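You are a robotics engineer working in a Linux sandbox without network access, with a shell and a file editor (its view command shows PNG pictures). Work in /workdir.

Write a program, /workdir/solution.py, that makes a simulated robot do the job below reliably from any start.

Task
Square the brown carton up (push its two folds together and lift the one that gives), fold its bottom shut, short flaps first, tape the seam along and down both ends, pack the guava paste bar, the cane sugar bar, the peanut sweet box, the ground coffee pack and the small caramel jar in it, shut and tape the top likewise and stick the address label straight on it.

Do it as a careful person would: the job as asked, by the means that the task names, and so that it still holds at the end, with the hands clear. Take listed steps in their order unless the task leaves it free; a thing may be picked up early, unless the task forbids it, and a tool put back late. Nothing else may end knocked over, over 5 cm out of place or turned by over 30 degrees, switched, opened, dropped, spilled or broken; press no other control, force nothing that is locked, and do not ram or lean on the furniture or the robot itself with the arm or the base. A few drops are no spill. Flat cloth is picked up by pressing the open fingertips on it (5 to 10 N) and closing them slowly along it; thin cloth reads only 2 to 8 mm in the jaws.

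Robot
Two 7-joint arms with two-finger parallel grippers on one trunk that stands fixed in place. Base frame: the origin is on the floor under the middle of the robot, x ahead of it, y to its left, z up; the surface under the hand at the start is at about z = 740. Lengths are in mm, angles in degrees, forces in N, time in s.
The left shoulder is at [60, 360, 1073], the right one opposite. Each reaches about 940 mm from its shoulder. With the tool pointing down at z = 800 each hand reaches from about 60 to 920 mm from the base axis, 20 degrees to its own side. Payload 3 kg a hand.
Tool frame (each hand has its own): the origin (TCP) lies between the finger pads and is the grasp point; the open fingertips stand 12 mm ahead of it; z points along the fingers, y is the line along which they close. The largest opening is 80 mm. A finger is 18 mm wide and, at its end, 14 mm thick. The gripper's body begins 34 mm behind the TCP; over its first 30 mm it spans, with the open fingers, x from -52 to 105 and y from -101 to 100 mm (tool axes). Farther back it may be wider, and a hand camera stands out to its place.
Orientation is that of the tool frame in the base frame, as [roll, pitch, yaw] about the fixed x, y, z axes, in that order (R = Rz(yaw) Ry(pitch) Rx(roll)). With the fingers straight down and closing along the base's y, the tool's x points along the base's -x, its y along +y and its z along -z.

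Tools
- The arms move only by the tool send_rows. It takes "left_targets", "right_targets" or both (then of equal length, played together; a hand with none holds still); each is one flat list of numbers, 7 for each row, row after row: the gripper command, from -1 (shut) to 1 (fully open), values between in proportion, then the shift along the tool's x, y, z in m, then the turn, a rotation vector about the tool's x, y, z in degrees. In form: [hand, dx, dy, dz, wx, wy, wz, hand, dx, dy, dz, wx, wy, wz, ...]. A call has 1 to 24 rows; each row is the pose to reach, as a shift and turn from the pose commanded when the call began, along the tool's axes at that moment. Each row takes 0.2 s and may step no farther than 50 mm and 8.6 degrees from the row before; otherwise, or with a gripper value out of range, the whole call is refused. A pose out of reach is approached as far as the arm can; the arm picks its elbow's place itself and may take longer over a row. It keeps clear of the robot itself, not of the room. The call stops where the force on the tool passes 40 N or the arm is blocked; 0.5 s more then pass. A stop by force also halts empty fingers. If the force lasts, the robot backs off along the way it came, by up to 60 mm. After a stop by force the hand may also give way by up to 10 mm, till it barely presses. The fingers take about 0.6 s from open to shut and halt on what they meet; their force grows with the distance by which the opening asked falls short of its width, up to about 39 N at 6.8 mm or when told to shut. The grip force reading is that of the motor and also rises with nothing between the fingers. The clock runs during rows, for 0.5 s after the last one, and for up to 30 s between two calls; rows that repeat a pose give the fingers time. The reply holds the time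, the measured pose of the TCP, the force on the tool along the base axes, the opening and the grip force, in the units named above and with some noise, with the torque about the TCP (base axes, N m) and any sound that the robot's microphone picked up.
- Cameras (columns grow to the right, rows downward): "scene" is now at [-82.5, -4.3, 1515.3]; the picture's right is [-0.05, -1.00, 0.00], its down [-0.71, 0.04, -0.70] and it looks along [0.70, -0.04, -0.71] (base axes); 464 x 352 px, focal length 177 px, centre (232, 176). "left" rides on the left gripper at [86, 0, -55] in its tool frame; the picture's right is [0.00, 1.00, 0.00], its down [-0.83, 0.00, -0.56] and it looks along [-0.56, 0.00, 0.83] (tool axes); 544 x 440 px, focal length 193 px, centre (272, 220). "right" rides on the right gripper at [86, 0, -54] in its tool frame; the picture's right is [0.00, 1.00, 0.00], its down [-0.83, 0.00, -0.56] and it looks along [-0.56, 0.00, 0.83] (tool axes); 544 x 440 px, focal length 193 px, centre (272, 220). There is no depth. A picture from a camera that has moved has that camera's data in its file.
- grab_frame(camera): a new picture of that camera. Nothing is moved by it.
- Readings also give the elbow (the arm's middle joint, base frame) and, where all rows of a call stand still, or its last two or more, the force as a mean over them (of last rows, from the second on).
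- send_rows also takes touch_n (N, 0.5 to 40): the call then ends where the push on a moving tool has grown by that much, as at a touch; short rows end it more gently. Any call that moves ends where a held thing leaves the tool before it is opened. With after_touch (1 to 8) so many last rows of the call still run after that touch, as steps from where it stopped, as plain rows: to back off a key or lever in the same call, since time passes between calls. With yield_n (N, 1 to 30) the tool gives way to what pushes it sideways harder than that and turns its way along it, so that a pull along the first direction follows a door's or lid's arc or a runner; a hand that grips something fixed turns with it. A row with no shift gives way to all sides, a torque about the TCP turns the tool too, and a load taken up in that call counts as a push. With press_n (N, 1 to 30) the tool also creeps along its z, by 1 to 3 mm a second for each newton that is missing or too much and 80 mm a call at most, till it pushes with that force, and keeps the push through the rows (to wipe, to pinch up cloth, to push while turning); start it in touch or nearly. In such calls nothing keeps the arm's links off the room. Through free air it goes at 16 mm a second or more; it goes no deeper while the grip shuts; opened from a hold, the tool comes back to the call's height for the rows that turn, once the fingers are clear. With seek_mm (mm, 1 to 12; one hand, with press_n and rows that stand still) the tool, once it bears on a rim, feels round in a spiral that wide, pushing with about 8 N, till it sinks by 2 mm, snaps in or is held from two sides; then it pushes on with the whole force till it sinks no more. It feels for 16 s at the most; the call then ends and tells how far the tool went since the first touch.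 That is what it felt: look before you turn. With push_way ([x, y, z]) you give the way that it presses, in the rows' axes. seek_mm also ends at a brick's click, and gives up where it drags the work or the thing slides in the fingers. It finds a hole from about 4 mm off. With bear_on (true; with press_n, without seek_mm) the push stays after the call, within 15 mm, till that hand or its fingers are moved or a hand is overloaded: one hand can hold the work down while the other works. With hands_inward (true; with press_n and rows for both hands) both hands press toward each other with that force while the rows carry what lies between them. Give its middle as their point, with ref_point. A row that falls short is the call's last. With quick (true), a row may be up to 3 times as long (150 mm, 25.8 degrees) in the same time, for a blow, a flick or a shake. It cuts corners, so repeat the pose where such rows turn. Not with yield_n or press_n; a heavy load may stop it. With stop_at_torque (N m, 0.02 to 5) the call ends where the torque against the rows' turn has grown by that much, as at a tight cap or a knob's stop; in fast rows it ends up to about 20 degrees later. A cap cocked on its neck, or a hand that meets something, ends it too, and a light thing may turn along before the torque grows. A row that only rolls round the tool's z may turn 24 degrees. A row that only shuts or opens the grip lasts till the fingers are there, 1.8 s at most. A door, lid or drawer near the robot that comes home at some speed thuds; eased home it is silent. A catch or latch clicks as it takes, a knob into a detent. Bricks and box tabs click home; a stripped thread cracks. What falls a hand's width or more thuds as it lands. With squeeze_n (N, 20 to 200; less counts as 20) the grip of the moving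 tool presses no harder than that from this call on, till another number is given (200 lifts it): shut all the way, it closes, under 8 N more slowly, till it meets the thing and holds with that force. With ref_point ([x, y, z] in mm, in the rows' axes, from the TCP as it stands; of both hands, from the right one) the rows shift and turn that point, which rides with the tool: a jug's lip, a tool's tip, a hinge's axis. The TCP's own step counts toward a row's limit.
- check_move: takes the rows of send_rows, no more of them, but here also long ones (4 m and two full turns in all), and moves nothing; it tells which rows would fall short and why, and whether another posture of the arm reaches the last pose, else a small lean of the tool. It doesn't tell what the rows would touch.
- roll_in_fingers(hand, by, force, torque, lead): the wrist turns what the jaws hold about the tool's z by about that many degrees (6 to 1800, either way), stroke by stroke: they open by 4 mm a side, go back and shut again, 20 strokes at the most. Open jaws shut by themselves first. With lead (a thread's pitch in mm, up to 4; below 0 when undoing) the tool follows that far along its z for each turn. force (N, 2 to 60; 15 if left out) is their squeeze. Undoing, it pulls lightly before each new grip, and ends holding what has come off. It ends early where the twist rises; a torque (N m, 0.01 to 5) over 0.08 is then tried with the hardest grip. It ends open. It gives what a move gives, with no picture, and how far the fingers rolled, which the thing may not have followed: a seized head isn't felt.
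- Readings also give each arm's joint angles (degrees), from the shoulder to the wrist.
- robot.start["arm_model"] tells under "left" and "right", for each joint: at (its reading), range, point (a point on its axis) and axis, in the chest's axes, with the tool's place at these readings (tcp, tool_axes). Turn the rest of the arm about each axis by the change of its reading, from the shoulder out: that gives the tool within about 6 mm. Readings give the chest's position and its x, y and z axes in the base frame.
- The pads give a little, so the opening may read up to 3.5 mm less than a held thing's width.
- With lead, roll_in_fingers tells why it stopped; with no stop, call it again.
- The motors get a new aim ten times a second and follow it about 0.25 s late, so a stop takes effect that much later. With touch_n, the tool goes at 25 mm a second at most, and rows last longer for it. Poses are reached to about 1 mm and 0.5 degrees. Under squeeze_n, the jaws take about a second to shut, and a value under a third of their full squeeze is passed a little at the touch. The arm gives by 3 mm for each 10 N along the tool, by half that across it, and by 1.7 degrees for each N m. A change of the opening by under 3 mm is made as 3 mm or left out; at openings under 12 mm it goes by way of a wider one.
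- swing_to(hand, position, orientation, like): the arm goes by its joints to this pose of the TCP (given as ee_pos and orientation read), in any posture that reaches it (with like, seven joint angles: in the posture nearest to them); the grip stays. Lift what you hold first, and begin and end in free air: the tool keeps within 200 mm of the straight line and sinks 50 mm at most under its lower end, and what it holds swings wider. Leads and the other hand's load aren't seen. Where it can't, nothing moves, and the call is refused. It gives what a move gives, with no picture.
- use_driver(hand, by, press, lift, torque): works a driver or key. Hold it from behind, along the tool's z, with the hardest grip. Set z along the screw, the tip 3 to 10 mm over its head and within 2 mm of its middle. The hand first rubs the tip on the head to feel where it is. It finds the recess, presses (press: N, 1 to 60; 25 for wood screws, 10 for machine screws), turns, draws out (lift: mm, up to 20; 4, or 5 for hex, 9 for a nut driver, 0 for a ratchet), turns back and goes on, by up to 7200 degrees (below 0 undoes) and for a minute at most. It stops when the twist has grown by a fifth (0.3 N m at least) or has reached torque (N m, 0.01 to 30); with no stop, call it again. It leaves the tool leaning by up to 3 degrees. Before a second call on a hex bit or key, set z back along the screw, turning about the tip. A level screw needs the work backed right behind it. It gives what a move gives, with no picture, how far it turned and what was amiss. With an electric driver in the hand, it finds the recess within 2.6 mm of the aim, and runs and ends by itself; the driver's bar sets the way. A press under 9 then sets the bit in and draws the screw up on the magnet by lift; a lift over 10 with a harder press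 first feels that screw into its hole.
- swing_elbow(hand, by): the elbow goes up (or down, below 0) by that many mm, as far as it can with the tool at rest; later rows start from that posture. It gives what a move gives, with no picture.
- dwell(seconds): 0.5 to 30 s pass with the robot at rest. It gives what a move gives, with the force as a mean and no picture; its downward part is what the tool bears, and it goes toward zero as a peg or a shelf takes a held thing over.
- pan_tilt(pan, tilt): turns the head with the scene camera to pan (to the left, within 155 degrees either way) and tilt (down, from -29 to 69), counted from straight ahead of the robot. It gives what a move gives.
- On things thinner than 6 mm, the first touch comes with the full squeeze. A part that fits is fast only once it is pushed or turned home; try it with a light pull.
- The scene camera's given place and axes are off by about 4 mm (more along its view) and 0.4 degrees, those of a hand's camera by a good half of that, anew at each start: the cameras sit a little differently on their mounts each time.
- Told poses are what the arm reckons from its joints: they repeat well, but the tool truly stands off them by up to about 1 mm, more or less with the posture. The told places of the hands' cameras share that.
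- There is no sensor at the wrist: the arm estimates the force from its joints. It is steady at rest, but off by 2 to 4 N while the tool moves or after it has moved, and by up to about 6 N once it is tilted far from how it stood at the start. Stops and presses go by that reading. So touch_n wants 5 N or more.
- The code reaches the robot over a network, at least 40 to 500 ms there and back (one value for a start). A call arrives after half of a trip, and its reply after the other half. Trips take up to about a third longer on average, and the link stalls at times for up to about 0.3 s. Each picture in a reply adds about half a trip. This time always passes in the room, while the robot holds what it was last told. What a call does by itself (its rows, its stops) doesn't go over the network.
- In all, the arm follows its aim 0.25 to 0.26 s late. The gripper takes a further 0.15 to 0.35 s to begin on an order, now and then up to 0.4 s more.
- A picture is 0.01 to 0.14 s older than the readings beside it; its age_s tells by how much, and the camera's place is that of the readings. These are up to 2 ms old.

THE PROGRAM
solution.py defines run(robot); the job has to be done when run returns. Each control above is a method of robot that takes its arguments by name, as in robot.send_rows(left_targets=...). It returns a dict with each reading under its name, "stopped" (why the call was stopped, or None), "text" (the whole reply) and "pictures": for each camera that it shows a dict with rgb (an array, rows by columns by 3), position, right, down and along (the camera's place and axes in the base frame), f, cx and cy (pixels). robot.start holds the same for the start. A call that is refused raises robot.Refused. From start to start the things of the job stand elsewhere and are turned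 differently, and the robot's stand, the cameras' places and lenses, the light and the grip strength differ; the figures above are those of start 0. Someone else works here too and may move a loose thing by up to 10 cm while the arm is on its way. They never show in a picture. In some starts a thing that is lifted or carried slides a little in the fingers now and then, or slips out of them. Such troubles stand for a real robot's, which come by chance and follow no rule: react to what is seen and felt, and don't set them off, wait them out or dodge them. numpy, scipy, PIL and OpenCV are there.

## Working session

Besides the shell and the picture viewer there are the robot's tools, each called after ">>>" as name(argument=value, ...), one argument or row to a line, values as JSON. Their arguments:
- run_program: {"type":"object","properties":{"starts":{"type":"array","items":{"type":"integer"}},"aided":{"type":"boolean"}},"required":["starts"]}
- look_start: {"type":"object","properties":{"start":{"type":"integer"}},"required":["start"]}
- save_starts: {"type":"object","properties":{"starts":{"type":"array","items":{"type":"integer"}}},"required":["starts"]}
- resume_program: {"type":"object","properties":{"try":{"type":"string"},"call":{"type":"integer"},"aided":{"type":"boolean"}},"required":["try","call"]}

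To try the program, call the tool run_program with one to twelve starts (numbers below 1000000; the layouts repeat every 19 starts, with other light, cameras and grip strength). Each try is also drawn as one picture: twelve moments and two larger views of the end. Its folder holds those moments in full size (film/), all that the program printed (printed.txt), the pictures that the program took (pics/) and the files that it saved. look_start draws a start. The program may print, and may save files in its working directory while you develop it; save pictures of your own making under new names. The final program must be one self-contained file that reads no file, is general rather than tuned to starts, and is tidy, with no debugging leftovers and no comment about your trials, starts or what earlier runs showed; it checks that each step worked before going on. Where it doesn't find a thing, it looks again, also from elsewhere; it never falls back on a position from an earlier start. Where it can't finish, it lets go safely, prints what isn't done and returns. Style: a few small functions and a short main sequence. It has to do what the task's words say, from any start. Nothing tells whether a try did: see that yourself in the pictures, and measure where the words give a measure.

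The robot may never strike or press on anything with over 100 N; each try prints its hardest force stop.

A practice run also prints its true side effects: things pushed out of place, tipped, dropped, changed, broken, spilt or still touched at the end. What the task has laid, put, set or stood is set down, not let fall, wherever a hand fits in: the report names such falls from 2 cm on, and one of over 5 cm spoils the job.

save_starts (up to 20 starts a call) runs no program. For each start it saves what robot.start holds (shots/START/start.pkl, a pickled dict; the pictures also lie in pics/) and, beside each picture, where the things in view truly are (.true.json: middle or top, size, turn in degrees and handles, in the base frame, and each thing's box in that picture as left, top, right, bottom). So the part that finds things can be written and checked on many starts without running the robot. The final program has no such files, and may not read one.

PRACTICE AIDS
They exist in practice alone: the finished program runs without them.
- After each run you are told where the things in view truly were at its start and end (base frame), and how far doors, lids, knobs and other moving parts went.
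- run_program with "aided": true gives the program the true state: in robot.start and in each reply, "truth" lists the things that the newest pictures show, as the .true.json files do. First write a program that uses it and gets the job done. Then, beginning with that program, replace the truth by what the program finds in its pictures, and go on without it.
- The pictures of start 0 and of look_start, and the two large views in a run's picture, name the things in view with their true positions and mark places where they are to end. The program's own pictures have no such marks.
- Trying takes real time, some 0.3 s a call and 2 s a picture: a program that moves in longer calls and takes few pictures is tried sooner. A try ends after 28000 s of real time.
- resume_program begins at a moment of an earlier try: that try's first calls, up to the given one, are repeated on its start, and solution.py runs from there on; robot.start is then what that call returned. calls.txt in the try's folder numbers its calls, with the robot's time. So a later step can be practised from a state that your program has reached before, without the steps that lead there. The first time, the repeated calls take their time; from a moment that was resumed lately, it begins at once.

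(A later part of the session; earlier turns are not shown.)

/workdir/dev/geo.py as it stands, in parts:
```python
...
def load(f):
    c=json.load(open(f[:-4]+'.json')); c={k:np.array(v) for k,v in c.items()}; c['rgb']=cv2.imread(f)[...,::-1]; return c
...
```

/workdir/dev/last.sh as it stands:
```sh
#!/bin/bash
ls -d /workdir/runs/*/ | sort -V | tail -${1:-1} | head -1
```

```bash
cd /workdir/dev; cat lib0.py tail.py show.sh; cat lay.json | python3 -c "
import json,sys
L=json.load(sys.stdin)
for k,v in L.items(): print(k,' '.join(f'{n[:3]}{[round(x) for x in p]}'.replace(' ','') for n,p in v.items()))"
```

```text
import numpy as np, cv2
from scipy.spatial.transform import Rotation as Rot
_log=open('log.txt','w')
def log(*a):
    print(*a,file=_log,flush=True)
np.set_printoptions(precision=1,suppress=True,linewidth=200)
DOWN = np.diag([-1.0, 1.0, -1.0])
def rot(axis, deg):
    a = {'x': (1,0,0), 'y': (0,1,0), 'z': (0,0,1)}.get(axis, axis) if isinstance(axis, str) else axis
    a = np.array(a, float)
    return Rot.from_rotvec(a/np.linalg.norm(a)*np.radians(deg)).as_matrix()
def unit(v):
    v = np.array(v, float); return v/np.linalg.norm(v)
def frame(z, x):
    z = unit(z); x = np.array(x, float); x = unit(x - z*(x@z))
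    return np.column_stack([x, np.cross(z, x), z])
STRICT=True
class Halt(Exception): pass
class Bot:
    def __init__(s, robot):
        s.r = robot; s.last = robot.start; s.cmd = {}; s.grip = {}
        for h in ('left','right'):
            s.sync(h); s.grip[h] = s.last[h+'_width']/40-1 if s.last[h+'_finger_force']<8 else -1.0
            s.grip[h] = float(np.clip(s.grip[h],-1,1))
    def pose(s, h):
        return np.array(s.last[h+'_ee_pos'], float), Rot.from_euler('xyz', s.last[h+'_orientation'], degrees=True).as_matrix()
    def force(s,h): return np.array(s.last[h+'_force'],float)
    def sync(s, h): s.cmd[h] = s.pose(h)
    def play(s, paths, **kw):
        """paths: {hand: [(p, R, grip)...]}"""
        n = len(next(iter(paths.values())))
        for i in range(0, n, 24):
            args = {}; start={h:s.cmd[h][0] for h in paths}
            for h, path in paths.items():
                p0, R0 = s.cmd[h]; rows = []
                for p, R, g in path[i:i+24]:
                    rows += [float(g), *(R0.T@(p-p0)/1000), *Rot.from_matrix(R0.T@R).as_rotvec(degrees=True)]
                args[h+'_targets'] = [round(float(v),6) for v in rows]
            s.last = s.r.send_rows(**args, **kw)
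            for h, path in paths.items():
                p, R, g = path[i:i+24][-1]; s.cmd[h] = (p, R); s.grip[h] = g
                moved=np.linalg.norm(p-start[h])
                if 'press_n' in kw and not s.last['stopped']:
                    q,Q=s.pose(h); w=Q@np.array(kw.get('push_way',(0,0,1.)))
                    s.cmd[h]=(q+w*max(0,-s.force(h)@w)/2.7,R)
                elif s.last['stopped'] or np.linalg.norm(s.pose(h)[0]-p)>15: s.sync(h)
                elif moved>60 and np.linalg.norm(s.force(h))<5: s.sync(h)
            if s.last['stopped'] or 'out of reach' in s.last['text'] or 'leant' in s.last['text']: log('!!',[x for x in s.last['text'].split('\n') if 'stopped in' in x or 'out of reach' in x or 'leant' in x], {h:s.pose(h)[0] for h in paths})
            if STRICT and ('out of reach' in s.last['text'] or (s.last['stopped'] and 'touch_n' not in kw)): raise Halt()
            if s.last['stopped'] or any(np.linalg.norm(s.pose(h)[0]-paths[h][i:i+24][-1][0])>45 for h in paths): break
        return s.last
    def line(s, a, b, n):
        w = Rot.from_matrix(a[1].T@b[1]).as_rotvec()
        return [(a[0]+(b[0]-a[0])*k/n, a[1]@Rot.from_rotvec(w*k/n).as_matrix(), b[2]) for k in range(1, n+1)]
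    def go(s, step=35, turn=7.5, **goals):
        """left=[(p,R,g),...] way points; None keeps"""
        kw = {k: goals.pop(k) for k in list(goals) if k not in ('left','right')}
        goals = {h: (g if isinstance(g, list) else [g]) for h, g in goals.items()}
        cur = {h: (*s.cmd[h], s.grip[h]) for h in goals}
        paths = {h: [] for h in goals}
        for i in range(max(map(len, goals.values()))):
            nxt = {}; n = 1
            for h in goals:
                w = goals[h][min(i, len(goals[h])-1)]; w = tuple(w)+(None,)*(3-len(w))
                nxt[h] = (cur[h][0] if w[0] is None else np.array(w[0], float), cur[h][1] if w[1] is None else w[1], cur[h][2] if w[2] is None else w[2])
                n = max(n, np.linalg.norm(nxt[h][0]-cur[h][0])/step, np.degrees(Rot.from_matrix(cur[h][1].T@nxt[h][1]).magnitude())/turn)
            for h in goals: paths[h] += s.line(cur[h], nxt[h], int(np.ceil(n-1e-6)))
            cur = nxt
        return s.play(paths, **kw)
    def swing(s,h,p,R,like=None):
        if like is None:
            sg=1 if h=='right' else -1; w=np.array(p)-200*R[:,2]
            az=np.degrees(np.arctan2(sg*w[1]+360,w[0]-60)); psi=np.degrees(np.arctan2(-sg*R[1,0],-R[0,0]))
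            like=[az,25,0,105,0,60,(az-psi+225)%360-225]
        s.last=s.r.swing_to(hand=h,position=[float(v) for v in p],orientation=[float(v) for v in Rot.from_matrix(R).as_euler('xyz',degrees=True)],like=[float(v) for v in like]); s.sync(h)
    def home(s,h):
        s.swing(h,(620,330 if h=='left' else -330,1100),DOWN)
    def say(s, tag=''):
        l = s.last
        log(f"[{tag}] t={l['t']} stop={l['stopped']}")
        for h in ('left','right'):
            log('   ', h[0], l[h+'_ee_pos'], l[h+'_orientation'], 'F', l[h+'_force'], 'T', l[h+'_wrist_torque'], 'w', l[h+'_width'], l[h+'_finger_force'], 'q', [round(v) for v in l[h+'_joint angles']], 'err', np.round(s.pose(h)[0]-s.cmd[h][0],1))
        extra = [x for x in l['text'].split('\n') if not x.startswith(('t:','left_','right_','chest','head','left joints','right joints'))]
        if extra: log('    ', extra)
    def truth(s, full=False):
        for t in s.last.get('truth', []):
            if full: log('     ', {k:v for k,v in t.items() if k not in ('box','moves','shut_open')})
            elif 'carton' in t['name'] : log('     ', t['name'], t.get('centre',t.get('top')), t.get('now',''), t.get('yaw',''), t.get('tilt',''))
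    def snap(s, cam):
        r = s.r.grab_frame(camera=cam)
        if 'truth' in r: s.last['truth'] = r['truth']
        return r['pictures'][cam]
    def cam_pose(s, eye, at, up=(0,0,1)):
        """tool pose so that hand camera is at eye looking at `at`; picture down ~ toward -up or so"""
        al = unit(np.array(at,float)-eye); dn = np.array(up,float); dn = unit(dn-al*(dn@al)); rt = np.cross(dn, al)
        C = np.column_stack([rt, dn, al]); Ct = np.column_stack([[0,1,0],[-0.8272,0,-0.562],[-0.562,0,0.8272]])
        R = C@Ct.T
        return np.array(eye,float)-R@np.array([86,0,-55.]), R
def ang(b):
    T={t['name'].replace('brown carton','').strip():t for t in b.last.get('truth',[]) if 'carton' in t['name']}
    o=[]
    for n,t in sorted(T.items()):
        if 'now' in t: o.append(''.join(w[0] for w in n.split())+'=%g'%t['now'])
    for n in ('','inside'):
        if n in T: t=T[n]; o.append(f"{n or 'body'} {t.get('centre',t.get('top'))} yaw {t['yaw']} tilt {t.get('tilt','')}")
    log('      ',' '.join(o)); return T
def brief(b,tag='',hs='lr'):
    l=b.last; s=f"[{tag}] t={l['t']}"
    for h in ('left','right'):
        if h[0] in hs: s+=f" {h[0]}:{np.array(l[h+'_ee_pos'])} F{np.array(l[h+'_force'])} w{l[h+'_width']}"
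    extra = [x for x in l['text'].split('\n') if not x.startswith(('t:','left_','right_','chest','head','left joints','right joints'))]
    log(s,*extra)
def run(robot):
    b=Bot(robot)
    try: main(b)
    except Halt: b.say('HALT'); b.snap('scene'); ang(b); b.snap('left'); b.snap('right')
#!/bin/bash
D=$(/workdir/dev/last.sh); sed 's/[a-z][a-z]f=-\?0\(\.[0-9]\)\? //g; s/bw=[0-9.]* //; s/rw=[0-9.]* //; s/; the commanded pose.*//; s/ the force on the tool changed by as much as was asked/ touch/' $D/log.txt | awk '/^\[/{if(l)print l; l=$0; next} /^       [a-z]/{sub(/^ +/," | "); l=l $0; next} {if(l)print l; l=$0} END{print l}' | cut -c1-${1:-230}
0 fla[710,-10,0] gua[575,258,-54] can[755,309,-83] pea[847,295,52] cof[794,488,75] jar[665,386,-84] lab[695,-485,0] gun[631,-337,2]
1 fla[686,-42,6] gua[700,299,13] can[581,307,30] pea[703,540,98] cof[857,242,94] jar[581,513,-90] lab[728,-510,-15] gun[708,-313,-5]
2 fla[710,-110,0] gua[610,180,-88] can[729,157,79] pea[841,340,-168] cof[698,369,-10] jar[868,136,-170] lab[695,-585,0] gun[631,-437,2]
3 fla[710,-60,0] gua[640,247,70] can[889,184,103] pea[727,263,109] cof[784,404,-85] jar[615,386,-27] lab[695,-535,0] gun[631,-387,2]
4 fla[710,90,0] gua[705,369,-170] can[699,594,-83] pea[860,403,-34] cof[831,554,152] jar[570,477,-170] lab[695,-385,0] gun[631,-237,2]
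5 fla[723,-76,10] gua[644,219,-94] can[749,217,169] pea[934,243,-67] cof[765,371,-84] jar[865,455,-39] lab[665,-553,-27] gun[671,-330,-9]
6 fla[691,-69,10] gua[622,216,133] can[860,263,-134] pea[738,280,-119] cof[865,412,116] jar[680,434,-130] lab[674,-577,20] gun[646,-390,0]
7 fla[711,75,-9] gua[609,428,155] can[720,357,-85] pea[840,366,-103] cof[904,495,-53] jar[737,530,-31] lab[705,-370,-25] gun[656,-204,-8]
8 fla[704,-7,15] gua[616,301,-99] can[697,403,104] pea[918,271,93] cof[830,305,-80] jar[715,301,-162] lab[880,-528,36] gun[711,-337,2]
9 fla[710,40,0] gua[670,318,95] can[769,333,143] pea[866,470,98] cof[739,458,68] jar[567,366,1] lab[695,-435,0] gun[631,-287,2]
10 fla[710,-60,0] gua[806,346,-155] can[671,233,81] pea[859,243,49] cof[708,439,-9] jar[587,319,78] lab[695,-535,0] gun[631,-387,2]
11 fla[739,-31,-3] gua[605,365,52] can[720,366,-170] pea[710,478,5] cof[904,438,-96] jar[844,301,30] lab[737,-493,-20] gun[649,-337,-1]
12 fla[685,27,14] gua[606,307,-79] can[773,333,-78] pea[928,256,-74] cof[875,444,156] jar[601,459,-116] lab[737,-512,29] gun[670,-310,10]
13 fla[710,40,0] gua[599,365,-108] can[688,309,-69] pea[890,330,-9] cof[736,512,178] jar[615,477,-46] lab[695,-435,0] gun[631,-287,2]
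14 fla[722,-87,-3] gua[571,178,-99] can[662,209,-66] pea[845,184,-68] cof[815,351,-49] jar[576,306,-73] lab[660,-624,5] gun[651,-455,8]
15 fla[671,149,12] gua[625,439,-43] can[886,426,6] pea[636,630,-101] cof[807,594,-158] jar[554,548,88] lab[765,-436,39] gun[627,-242,12]
16 fla[690,-30,4] gua[630,424,46] can[720,303,-178] pea[870,240,106] cof[594,288,-52] jar[847,346,140] lab[715,-531,-10] gun[650,-350,2]
17 fla[710,-10,0] gua[888,256,135] can[648,271,-12] pea[821,438,-116] cof[712,410,-14] jar[658,490,-168] lab[695,-485,0] gun[631,-337,2]
18 fla[668,-13,3] gua[610,280,-88] can[705,280,-88] pea[867,281,126] cof[736,390,148] jar[571,403,-113] lab[695,-485,0] gun[631,-337,2]
```

```bash
cd /workdir/dev; for f in e8.py e8tape.py e9.py e10.py e11.py e12.py; do echo "# $f"; cat $f; done; cat mont.py; sed -n 1,80p kin.py
```

```text
# e8.py
def main(b):
    B=Box((623.7,-33.8,927),-44)
    u1=tape(b,B)
    for g in (-60,-52,-46,-40,-34): roll(b,B,[(u1+5,-52,g)],'cut%d'%g,6)
    roll(b,B,[(u1-20,-52,-55)],'off',6)
    b.go(left=[(B(20,90,100),),((600,350,1150),DOWN)]); roll(b,B,[(u1-30,40,-45),(-120,80,-10),(120,80,10),(250,80,10)],'away',30); qs(b)
    look(b,B(-230,60,110),B(-100,0,-10)); b.snap('scene')
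# e8tape.py
def main(b):
    B=Box((623.7,-33.8,927),-44)
    p,R,_=gunpose(B,175,-50,62)
    b.go(right=[((780,-290,1130),gunpose(B,0,0,0)[1]),(p+(0,0,120),R)]); qs(b)
    b.swing('right',p+(0,0,120),R,[-40,62,55,70,35,45,-35]); qs(b)
    Rh=lean(-B.u,10)
    b.go(left=[(B(-70,120,170),Rh,1),(B(-70,0,120),),(B(-70,0,75),)]); b.go(left=(B(-70,0,19),),step=8); rep(b,'h1')
    hold(b,'left',24,10,bear_on=True,push_way=list(Rh.T@-Z)); rep(b,'hold'); qs(b)
    roll(b,B,[(175,-50,62),(150,-50,62)],'near',20); qs(b)
    b.go(right=gunpose(B,120,-50,62),touch_n=5,step=3); rl(b,B,'touch')
    roll(b,B,[(130,-50,62)]*3,'press',3)
    roll(b,B,[(130,-25,60),(130,0,56)],'up',5)
    roll(b,B,[(128.5,5,45),(126,7,35),(120,9,25)],'corner',12); elbow(b,1120); rl(b,B,'el')
    roll(b,B,[(105,9,10)],'corner',12); elbow(b,1120); rl(b,B,'el')
    roll(b,B,[(70,9,3),(30,9,0)],'top',10); qs(b)
    b.go(left=(B(-70,0,40),),step=4); rl(b,B,'left up')
    Rs=lean(B.w,30)
    b.go(left=[(B(-70,20,80),),(B(-50,90,80),Rs,-.5),(B(20,75,50),)]); b.go(left=(B(20,66,15),),step=6); rl(b,B,'left side'); qs(b)
    hold(b,'left',20,8,bear_on=True,push_way=list(Rs.T@-Z)); rl(b,B,'hold')
    roll(b,B,[(-40,9,-10)],'top',10); qs(b)
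    roll(b,B,[(-110,9,-25)],'top',10); qs(b)
    roll(b,B,[(-122,9,-35),(-126,7,-45)],'corner',12); qs(b)
    roll(b,B,[(-128.5,5,-55),(-130,0,-62)],'corner',12); qs(b)
    roll(b,B,[(-130,-25,-72)],'down',8); qs(b)
    roll(b,B,[(-130,-50,-72)],'down',5); qs(b); gun(b,B); b.snap('right')
# e9.py
def main(b):
    B=Box((624.5,-26,927),-16)
    b.cmd['right']=gunpose(B,30,10,0)[:2]
    look(b,B(-60,170,130),B(0,0,0),up=B.u)
    for u,z in ((10,11),(-10,12),(-30,12.7),(-50,13.4),(-70,14.2)): roll(b,B,[(u,z,0)],'top %g'%z,5)
    b.snap('left')
    for z in (25,50,80,120): roll(b,B,[(-70,z,0)],'lift',8); b.snap('left')
    roll(b,B,[(50,120,0)],'away',15); b.snap('left')
    b.last=b.r.dwell(seconds=10); rl(b,B,'dwell')
# e10.py
STRICT=False
def main(b):
    b.home('right'); b.snap('scene'); first=True; ev=[]
    for k in range(40):
        if first or b.last['right_width']<15:
            if not first:
                b.go(right=(b.cmd['right'][0]+(0,0,200),None,0)); b.snap('right'); b.snap('scene')
            try: t=T(b,'red tape gun')
            except StopIteration: log('lost'); return
            h=V(*t['handles'][0]); log('gun',h,t['yaw'],t.get('tilt'))
            G=rot('z',t['yaw']); p=h+GA*G[:,0]
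            if first: pick_gun(b,h,t['yaw'],25); p=p+25*G[:,1]
            else: b.go(right=[(p+(0,0,100),G@GQ,0),(p,)],step=15); shut(b,'right')
            b.go(right=(p+(0,0,50),)); first=False; R=b.cmd['right'][1]; last=None
        b.go(right=[(p+(0,0,110),),(p+(-70,0,110),),(p+(-70,0,50),),(p+(0,0,50),)],step=25)
        im=b.snap('right')['rgb'].astype(int); m=(im[...,0]>1.7*im[...,1])&(im[...,0]>1.7*im[...,2]); m[245:]=0; c=np.argwhere(m).mean(0) if m.any() else V(0,0)
        if last is None or np.abs(c-last).max()>1.5 or b.last['stopped']: log(k,b.last['t'],c,b.last['right_width'],b.last['right_finger_force'],b.last['stopped'])
        last=c
    log('end',b.last['t'])
# e11.py
def rel(b,name,tag):
    b.snap('left'); p,R=b.pose('left')
    try: t=T(b,name); log(tag,b.last['t'],R.T@(V(*t['centre'])-p),t['tilt'],b.last['left_width'],b.last['left_finger_force'],b.force('left'))
    except StopIteration: log(tag,'none')
def main(b):
    n='cane sugar bar'; c=(648,271); yaw=-12
    for k in range(8):
        L,W,H=SIZE[n]; x=rot('z',yaw)@X; R=tilted(x,26); p=V(*c,740+H-3)
        if k==0: b.swing('left',p-R[:,2]*60+(0,0,120),R)
        b.go(left=[(p-R[:,2]*40,R,.85)]); b.go(left=(p,),step=10); shut(b,'left'); rel(b,n,'shut')
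        b.go(left=(p+(0,0,40),),step=12); rel(b,n,'40')
        try:
            b.go(left=(p-R[:,2]*60+(0,0,210),)); rel(b,n,'210')
            b.go(left=(p+(0,0,20),)); rel(b,n,'20'); b.go(left=(p+(0,0,1),),step=6)
        except Halt: pass
        b.go(left=(None,None,.85)); b.go(left=(p+(0,0,100),)); b.snap('left'); t=T(b,n); c=t['centre'][:2]; yaw=(t['yaw']+90)%180-90
# e12.py
def fetch(b,name,pitch,depth,place):
    for k in range(4):
        b.snap('left'); b.snap('scene'); t=T(b,name); yaw=t['yaw']
        if 'jar' in name: yaw=10
        try:
            pick(b,name,t['centre'][:2],yaw,pitch,0,depth); place(); return
        except Halt:
            log('slip',name); b.go(left=(None,None,1)); b.home('left')
def main(b):
    B=Box((623.5,-28,843),-46)
    fetch(b,'cane sugar bar',26,3,lambda: drop(b,B,'cane sugar bar',0,27,803,26,0))
    fetch(b,'small caramel jar',26,5,lambda: drop(b,B,'small caramel jar',0,-51,803,26,0,-1))
    b.home('left'); b.snap('scene'); ang(b); goods(b)
import sys,cv2,numpy as np
# mont.py out scale cols [r] files...
out,scale,cols=sys.argv[1],float(sys.argv[2]),int(sys.argv[3]); fs=sys.argv[4:]
flip=fs[0]=='r'
if flip: fs=fs[1:]
ims=[cv2.imread(f) for f in fs]
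H=max(i.shape[0] for i in ims);W=max(i.shape[1] for i in ims)
o=[]
for f,i in zip(fs,ims):
    if flip and 'scene' not in f: i=i[::-1,::-1]
    c=np.zeros((H,W,3),np.uint8);c[:i.shape[0],:i.shape[1]]=i
    c=cv2.resize(c,None,fx=scale,fy=scale,interpolation=cv2.INTER_CUBIC if scale>1 else cv2.INTER_AREA)
    cv2.putText(c,f.split('/')[-1][:-4],(3,14),0,0.5,(0,255,0),1)
    o.append(c)
while len(o)%cols:o.append(o[0]*0)
cv2.imwrite(out,np.vstack([np.hstack(o[i:i+cols]) for i in range(0,len(o),cols)]))
import numpy as np, pickle
from scipy.spatial.transform import Rotation as Rot
from lib0 import *
S=pickle.load(open('/workdir/shots/0/start.pkl','rb'))
def rv(a,t):
    K=np.array([[0,-a[2],a[1]],[a[2],0,-a[0]],[-a[1],a[0],0]]); return np.eye(3)+np.sin(t)*K+(1-np.cos(t))*K@K
class Arm:
    def __init__(s,h):
        m=S['arm_model'][h]; c=np.array(S['chest position'])
        s.q0=np.radians(m['at']); s.P=np.array(m['point'])+c; s.A=np.array([unit(a) for a in m['axis']])
        s.tcp=np.array(m['tcp'])+c; s.R0=np.array(m['tool_axes']).T; s.rng=np.radians(m['range'])
        s.home=np.radians([0,10,0,110,0,60,0])
    def fk(s,q):
        R=np.eye(3);t=np.zeros(3);P=[];A=[]
        for i in range(7):
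            p=R@s.P[i]+t;a=R@s.A[i];P.append(p);A.append(a)
            Q=rv(a,q[i]-s.q0[i]);R=Q@R;t=Q@(t-p)+p
        return R@s.tcp+t,R@s.R0,np.array(P),np.array(A)
    def ik(s,p,R,q=None,it=150):
        q=(s.home if q is None else np.radians(q)).copy()
        for k in range(it):
            x,Q,P,A=s.fk(q)
            e=np.r_[(p-x)/300,Rot.from_matrix(R@Q.T).as_rotvec()]
            if np.linalg.norm(e)<1e-3:break
            J=np.vstack([np.cross(A,x-P).T/300,A.T])
            n=np.linalg.norm(e)
            if n>.3:e=e*.3/n
            free=np.ones(7)
            for _ in range(3):
                Jf=J*free
                d=Jf.T@np.linalg.solve(Jf@Jf.T+1e-3*np.eye(6),e)
                bad=((q+d<s.rng[:,0])|(q+d>s.rng[:,1]))&(free>0)
                if not bad.any():break
                free[bad]=0
            q=np.clip(q+d,s.rng[:,0],s.rng[:,1])
        x,Q,P,A=s.fk(q)
        return np.degrees(q),np.linalg.norm(p-x),np.degrees(Rot.from_matrix(R@Q.T).magnitude()),P
ARM={h:Arm(h) for h in('left','right')}
def chk(h,p,R,q=None,tag=''):
    q,e,a,P=ARM[h].ik(np.array(p,float),R,q)
    print(tag,h,np.round(p),'q',np.round(q).astype(int),'err %.0f %.0f'%(e,a),'elbow',np.round(P[3]),'wrist',np.round(P[4]));return q
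if __name__=='__main__':
    print(ARM['right'].fk(np.radians([32, 43, -26, 92, 4, 52, 99]))[0])
    for y in(200,100,0,-100,-200):
        for x in (550,650,750):
            chk('right',(x,y,800),DOWN)
    for y in(150,0,-150):
        chk('right',(600,y,1000),rot('y',-90)@DOWN)
```

View /workdir/start0/pics/000_scene.png

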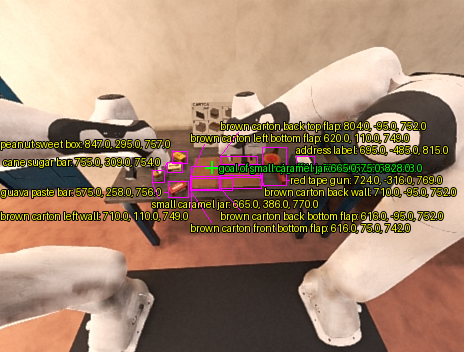

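```bash
cd /workdir; ls runs | head -20; ls runs/001*/pics runs/002*/pics runs/003*/pics | head -70; ls /tmp/*.png | head -50; for f in dev/e1.py dev/e2.py dev/e3.py dev/e4.py dev/e5.py dev/e6.py dev/e7.py; do echo "# $f"; cat $f | cut -c1-220; done
```

```text
002_start1
003_start0
004_start0
005_start0
006_start0
007_start17
008_start17
009_start17
010_start17
011_start17
012_start17
013_start17
014_start17
015_start17
016_start17
017_start17
018_start17
019_start17
020_start17
021_start17
runs/002_start1/pics:
000_left.json
000_left.png
000_right.json
000_right.png
000_scene.json
000_scene.png

runs/003_start0/pics:
000_left.json
000_left.png
000_right.json
000_right.png
000_scene.json
000_scene.png
002_scene.json
002_scene.png
004_right.json
004_right.png
006_right.json
006_right.png
009_right.json
009_right.png
011_right.json
011_right.png
015_right.json
015_right.png
017_right.json
017_right.png
020_right.json
020_right.png
023_right.json
023_right.png
/tmp/m.png
/tmp/m2.png
# dev/e1.py
def run(robot):
    b = Bot(robot)
    print(robot.start.keys()); print(robot.start.get('truth'))
    print([a for a in dir(robot) if not a.startswith('_')])
    r=b.go(left=((450,450,1050),DOWN,1), right=((600,-100,1050),DOWN,1)); b.say('a'); print(r.keys(), r['pictures'].keys())
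    b.snap('scene')
    for eye,at in [((760,60,1000),(1020,60,900)),((840,60,980),(1020,60,930)),((850,120,960),(1020,120,940)),((850,0,960),(1020,0,940))]:
        b.go(right=b.cam_pose(np.array(eye,float),at)); b.say('sheet'); b.snap('right')
    b.go(right=((650,-200,1050),DOWN,1))
    for eye,at,up in [((700,-316,980),(701,-316,740),(1,0,0)),((760,-316,930),(761,-316,740),(1,0,0)),((600,-316,900),(720,-316,770),(1,0,0)),((740,-170,900),(740,-316,770),(0,0,1)),((740,-420,950),(740,-316,770),(0,0,1)
        p,R=b.cam_pose(np.array(eye,float),at,up); print(p)
        b.go(right=[(b.cmd['right'][0]*[1,1,0]+[0,0,1000],None),(p*[1,1,0]+[0,0,1000],R),(p,R)]); b.say('gun'); b.snap('right')
    b.go(right=[(b.cmd['right'][0]*[1,1,0]+[0,0,1000],None)])
# dev/e2.py
def run(robot):
    b = Bot(robot)
    b.go(left=((560,250,960),DOWN,1), right=[((645,-337,900),DOWN,.5),((645,-337,769),)]); b.say('a')
    b.go(right=(None,None,-1)); b.say('grip'); b.snap('right')
    b.go(right=((645,-337,900),)); b.say('lift');
    tip=np.array([216,-23,0.])
    b.go(right=((500,-120,880),rot('z',90)@DOWN)); b.say('turn')
    for Q,at in [(rot('z',90),(500,250,890)),(rot('y',60)@rot('z',90),(500,250,890)),(rot('y',-60)@rot('z',90),(500,250,890)),(rot('x',20)@rot('z',90),(490,205,915)),(rot('z',90),(480,170,950))]:
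        b.go(right=(np.array(at)-Q@tip,Q@DOWN)); b.say('look'); b.snap('left')
    b.snap('right')
# dev/e3.py
def run(robot):
    b = Bot(robot)
    RL=rot('z',-90)@DOWN; RR=rot('z',90)@DOWN
    b.go(left=[((680,110,900),DOWN,.5),((680,110,775),)], right=[((680,-130,900),DOWN,.5),((680,-130,775),)])
    b.go(left=((680,110,762.5),),right=((680,-130,764),)); brief(b,'press')
    pl,pr=b.cmd['left'][0],b.cmd['right'][0]
    b.go(left=(pl+(-125,-35,0),),right=(pr+(-125,-35,0),),step=15); brief(b,'drag'); T=ang(b)
    c=np.array(T['inside']['top'])+(45,0,0); c[2]=740
    b.go(left=[((560,80,850),),(c+(0,134,110),RL,.25),(c+(0,134,13.5),)],right=[((560,-160,850),),(c+(0,-303,110),RR,.25),(c+(0,-303,13.5),)]); brief(b,'a');
    b.snap('scene'); ang(b)
    for y in (-295,-292,-289,-286,-283,-280,-277,-274):
        b.go(right=(c+(0,y,13.5),)); brief(b,'push'); T=ang(b)
        if T['left wall']['now']>4 or b.last['stopped']: break
    for z in (17,20,25,30,40):
        b.go(right=(c+(0,y+(z-14)*.1,z),)); brief(b,'lift'); ang(b)
    b.snap('scene');b.snap('right')
# dev/e4.py
def run(robot):
    b = Bot(robot)
    b.snap('scene')
    b.cmd['left']=(np.array([586,175,753.5]),b.cmd['left'][1])
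    b.cmd['right']=(b.cmd['right'][0]+(0,3,-1),b.cmd['right'][1])
    p=b.cmd['right'][0]
    for z in (884,880,876,873):
        b.go(right=((p[0],p[1],z),)); brief(b,'down'); ang(b)
    b.go(left=[((586,200,760),),((560,260,950),)]); brief(b,'away'); T=ang(b)
    p=b.cmd['right'][0]; t0=np.radians(T['left wall']['now'])
    for th in (90,100,110,120,130,140,150):
        t=np.radians(th)
        b.go(right=(p+(0,-170*(np.cos(t)-np.cos(t0)),170*(np.sin(t)-np.sin(t0))),),step=10); brief(b,'arc%d'%th,'r'); ang(b)
        if b.last['stopped']: break
    b.snap('scene')
    for th in (140,130,120,110,100,90):
        t=np.radians(th)
        b.go(right=(p+(0,-170*(np.cos(t)-np.cos(t0))-2,170*(np.sin(t)-np.sin(t0))+3),),step=10); brief(b,'back%d'%th,'r'); ang(b)
    b.go(right=(b.cmd['right'][0]+(0,-60,60),),step=10);ang(b)
    b.last=robot.dwell(seconds=10);ang(b)
# dev/e5.py
def run(robot):
    b = Bot(robot)
    RL=rot('z',-90)@DOWN; RR=rot('z',90)@DOWN
    b.go(left=((480,200,1000),DOWN,1),right=((600,-200,1000),DOWN,1))
    b.go(right=((620,-120,1000),DOWN,1))
    for eye,at in (((580,150,1020),(600,-120,1060)),((400,20,940),(600,-120,1040))):
        p,R=b.cam_pose(np.array(eye,float),at,(0,0,1))
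        if eye[0]==580: p,R=np.array([590,130,1000.]),rot('x',-55)@RL
        else:
            b.go(right=((620,-120,1000),RR,1))
            p,R=np.array([620,130,1000.]),rot('x',-55)@RL
        b.go(left=(p,R)); b.snap('left'); b.say()
    b.go(right=((620,-100,1050),rot('x',80)@RR,1)); b.snap('left'); b.say()
# dev/e6.py
def run(robot):
    b = Bot(robot)
    drag17(b)
    square(b,586,-45)
    b.snap('scene'); b.truth(True)
# dev/e7.py
def main(b):
    drag17(b)
    square(b,586,-45)
    c=T(b,'brown carton back wall')['centre']
    stand(b,c[0],c[1],(625,-20),-46)
    b.home('right'); b.home('left'); b.snap('scene')
    splay(b,centre(b)); shorts(b,centre(b)); longs(b,centre(b)); centre(b)ls: cannot access 'runs/001*/pics': No such file or directory
```

```bash
cd /workdir; python3 dev/mont.py /tmp/m.png 1.6 2 r runs/003_start0/pics/006_right.png runs/003_start0/pics/009_right.png; cat shots/0/pics/000_scene.true.json | python3 -c "
import json,sys
for t in json.load(sys.stdin):
    print({k:v for k,v in t.items() if k not in ('box',)})" 2>&1 | cut -c1-260 | head -40
```

```text
Traceback (most recent call last):
  File "<string>", line 4, in <module>
    print({k:v for k,v in t.items() if k not in ('box',)})
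                          ^^^^^^^
AttributeError: 'str' object has no attribute 'items'
```

View /tmp/m.png

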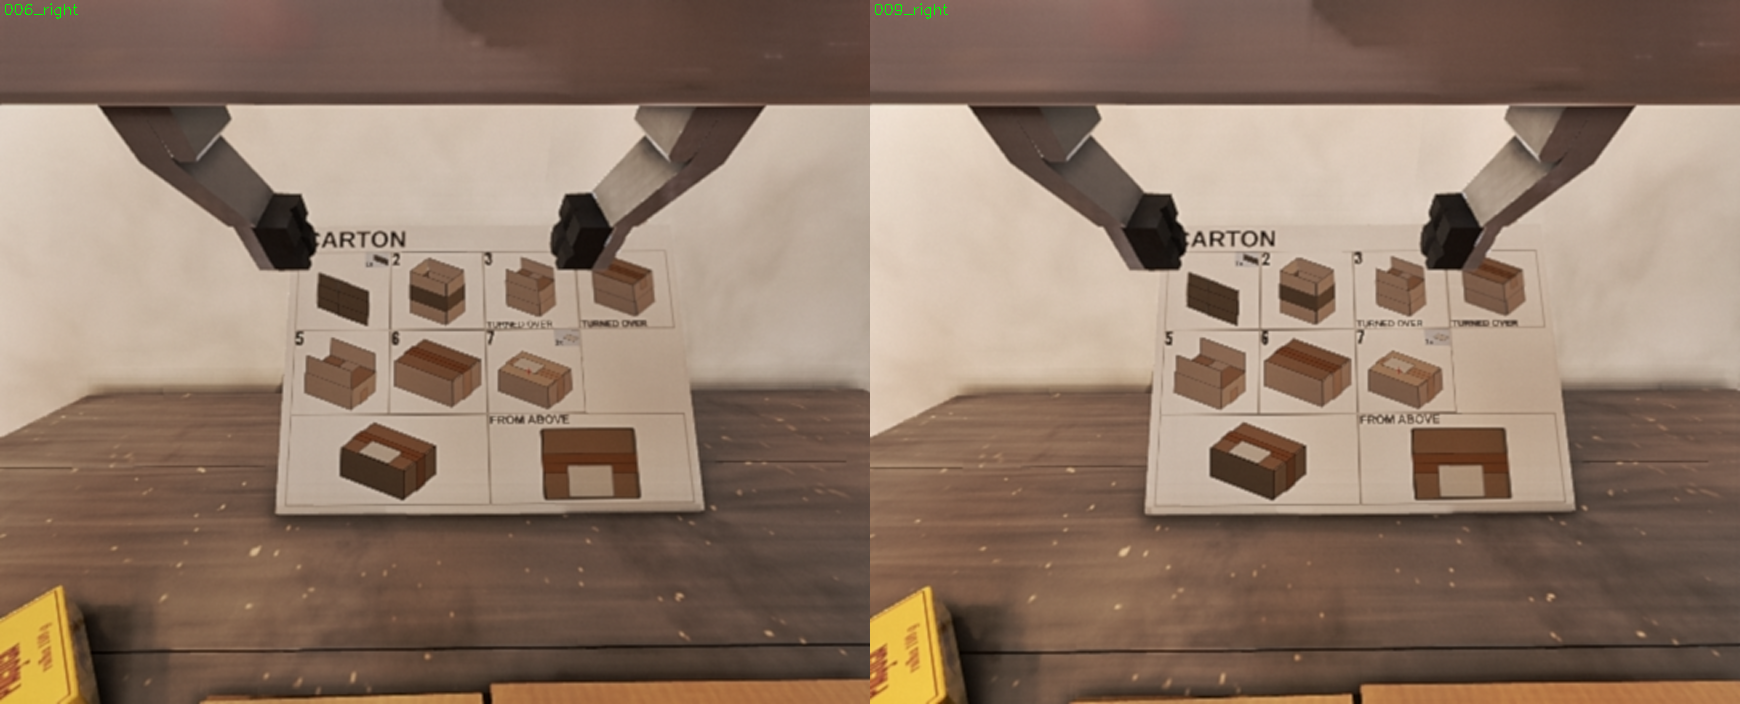

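```bash
cd /workdir; python3 -c "
import json
d=json.load(open('shots/0/pics/000_scene.true.json'))
print(d.keys())
for k,v in d.items():
    if isinstance(v,list):
        for t in v: print({k:x for k,x in t.items() if k not in ('box',)} if isinstance(t,dict) else t)
    else: print(k,str(v)[:600])" | cut -c1-230 | head -40; cat runs/088_start36/printed.txt | tail -30 | cut -c1-200
```

```text
dict_keys(['time_s', 'things'])
time_s 0.0
{'name': 'guava paste bar', 'centre': [575.0, 258.0, 756.0], 'size': [95.0, 48.0, 32.0], 'yaw': -54.0, 'tilt': 0, 'foot_top_z': [740.0, 772.0]}
{'name': 'brown carton inside', 'top': [665.0, 75.0, 828.0], 'size': [228.0, 158.0], 'yaw': -90.0}
{'name': 'cane sugar bar', 'centre': [755.0, 309.0, 754.0], 'size': [85.0, 50.0, 28.0], 'yaw': -83.0, 'tilt': 0, 'foot_top_z': [740.0, 768.0]}
{'name': 'peanut sweet box', 'centre': [847.0, 295.0, 757.0], 'size': [90.0, 45.0, 34.0], 'yaw': 52.0, 'tilt': 0, 'foot_top_z': [740.0, 774.0]}
{'name': 'ground coffee pack', 'centre': [794.0, 488.0, 759.0], 'size': [95.0, 52.0, 38.0], 'yaw': 75.0, 'tilt': 0, 'foot_top_z': [740.0, 778.0]}
{'name': 'small caramel jar', 'centre': [665.0, 386.0, 770.0], 'size': [52.0, 52.0, 60.0], 'yaw': -84.0, 'tilt': 0, 'foot_top_z': [740.0, 800.0]}
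{'name': 'address label', 'centre': [695.0, -485.0, 815.0], 'size': [76.0, 114.0, 0.0], 'yaw': -90.0, 'tilt': 0, 'foot_top_z': [814.0, 816.0]}
{'name': 'brown carton back bottom flap', 'centre': [616.0, -95.0, 752.0], 'handles': [[581.0, -134.0, 752.0]], 'moves': 'turns', 'axis': [0.0, -1.0, 0.0], 'pivot': [659.0, -95.0, 752.0], 'now': 0.0, 'shut_open': [90.0, 0.0]}
{'name': 'brown carton right bottom flap', 'centre': [620.0, -130.0, 745.0], 'handles': [[585.0, -103.0, 744.0]], 'moves': 'turns', 'axis': [0.0, 1.0, -0.03], 'pivot': [663.0, -130.0, 745.0], 'now': -0.0, 'shut_open': [90.0, 0.0]}
{'name': 'brown carton back wall', 'centre': [710.0, -95.0, 752.0], 'moves': 'turns', 'axis': [-1.0, 0.0, 0.0], 'pivot': [710.0, -215.0, 750.0], 'now': 178.0, 'shut_open': [90.0, 0.0]}
{'name': 'brown carton front bottom flap', 'centre': [616.0, 75.0, 742.0], 'handles': [[581.0, 114.0, 742.0]], 'moves': 'turns', 'axis': [0.0, 1.0, 0.0], 'pivot': [659.0, 75.0, 742.0], 'now': 0.0, 'shut_open': [90.0, 0.0]}
{'name': 'brown carton left bottom flap', 'centre': [620.0, 110.0, 749.0], 'handles': [[585.0, 83.0, 750.0]], 'moves': 'turns', 'axis': [0.0, -1.0, 0.03], 'pivot': [663.0, 110.0, 749.0], 'now': 0.0, 'shut_open': [90.0, 0.0]}
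{'name': 'brown carton left wall', 'centre': [710.0, 110.0, 749.0], 'moves': 'turns', 'axis': [-1.0, 0.0, 0.0], 'pivot': [710.0, 25.0, 750.0], 'now': 2.0, 'shut_open': [90.0, 0.0]}
{'name': 'brown carton back top flap', 'centre': [804.0, -95.0, 752.0], 'handles': [[839.0, -95.0, 752.0]], 'moves': 'turns', 'axis': [0.0, 1.0, 0.0], 'pivot': [761.0, -95.0, 752.0], 'now': 0.0, 'shut_open': [90.0, 0.0]}
{'name': 'red tape gun', 'centre': [724.0, -316.0, 769.0], 'size': [307.0, 125.0, 58.0], 'yaw': 2.0, 'tilt': 0, 'foot_top_z': [740.0, 798.0], 'handles': [[631.0, -337.0, 769.0]]}
{'name': 'brown carton front top flap', 'centre': [804.0, 75.0, 742.0], 'handles': [[839.0, 75.0, 742.0]], 'moves': 'turns', 'axis': [0.0, -1.0, 0.0], 'pivot': [761.0, 75.0, 742.0], 'now': 0.0, 'shut_open': [90.0, 0.0]}
```

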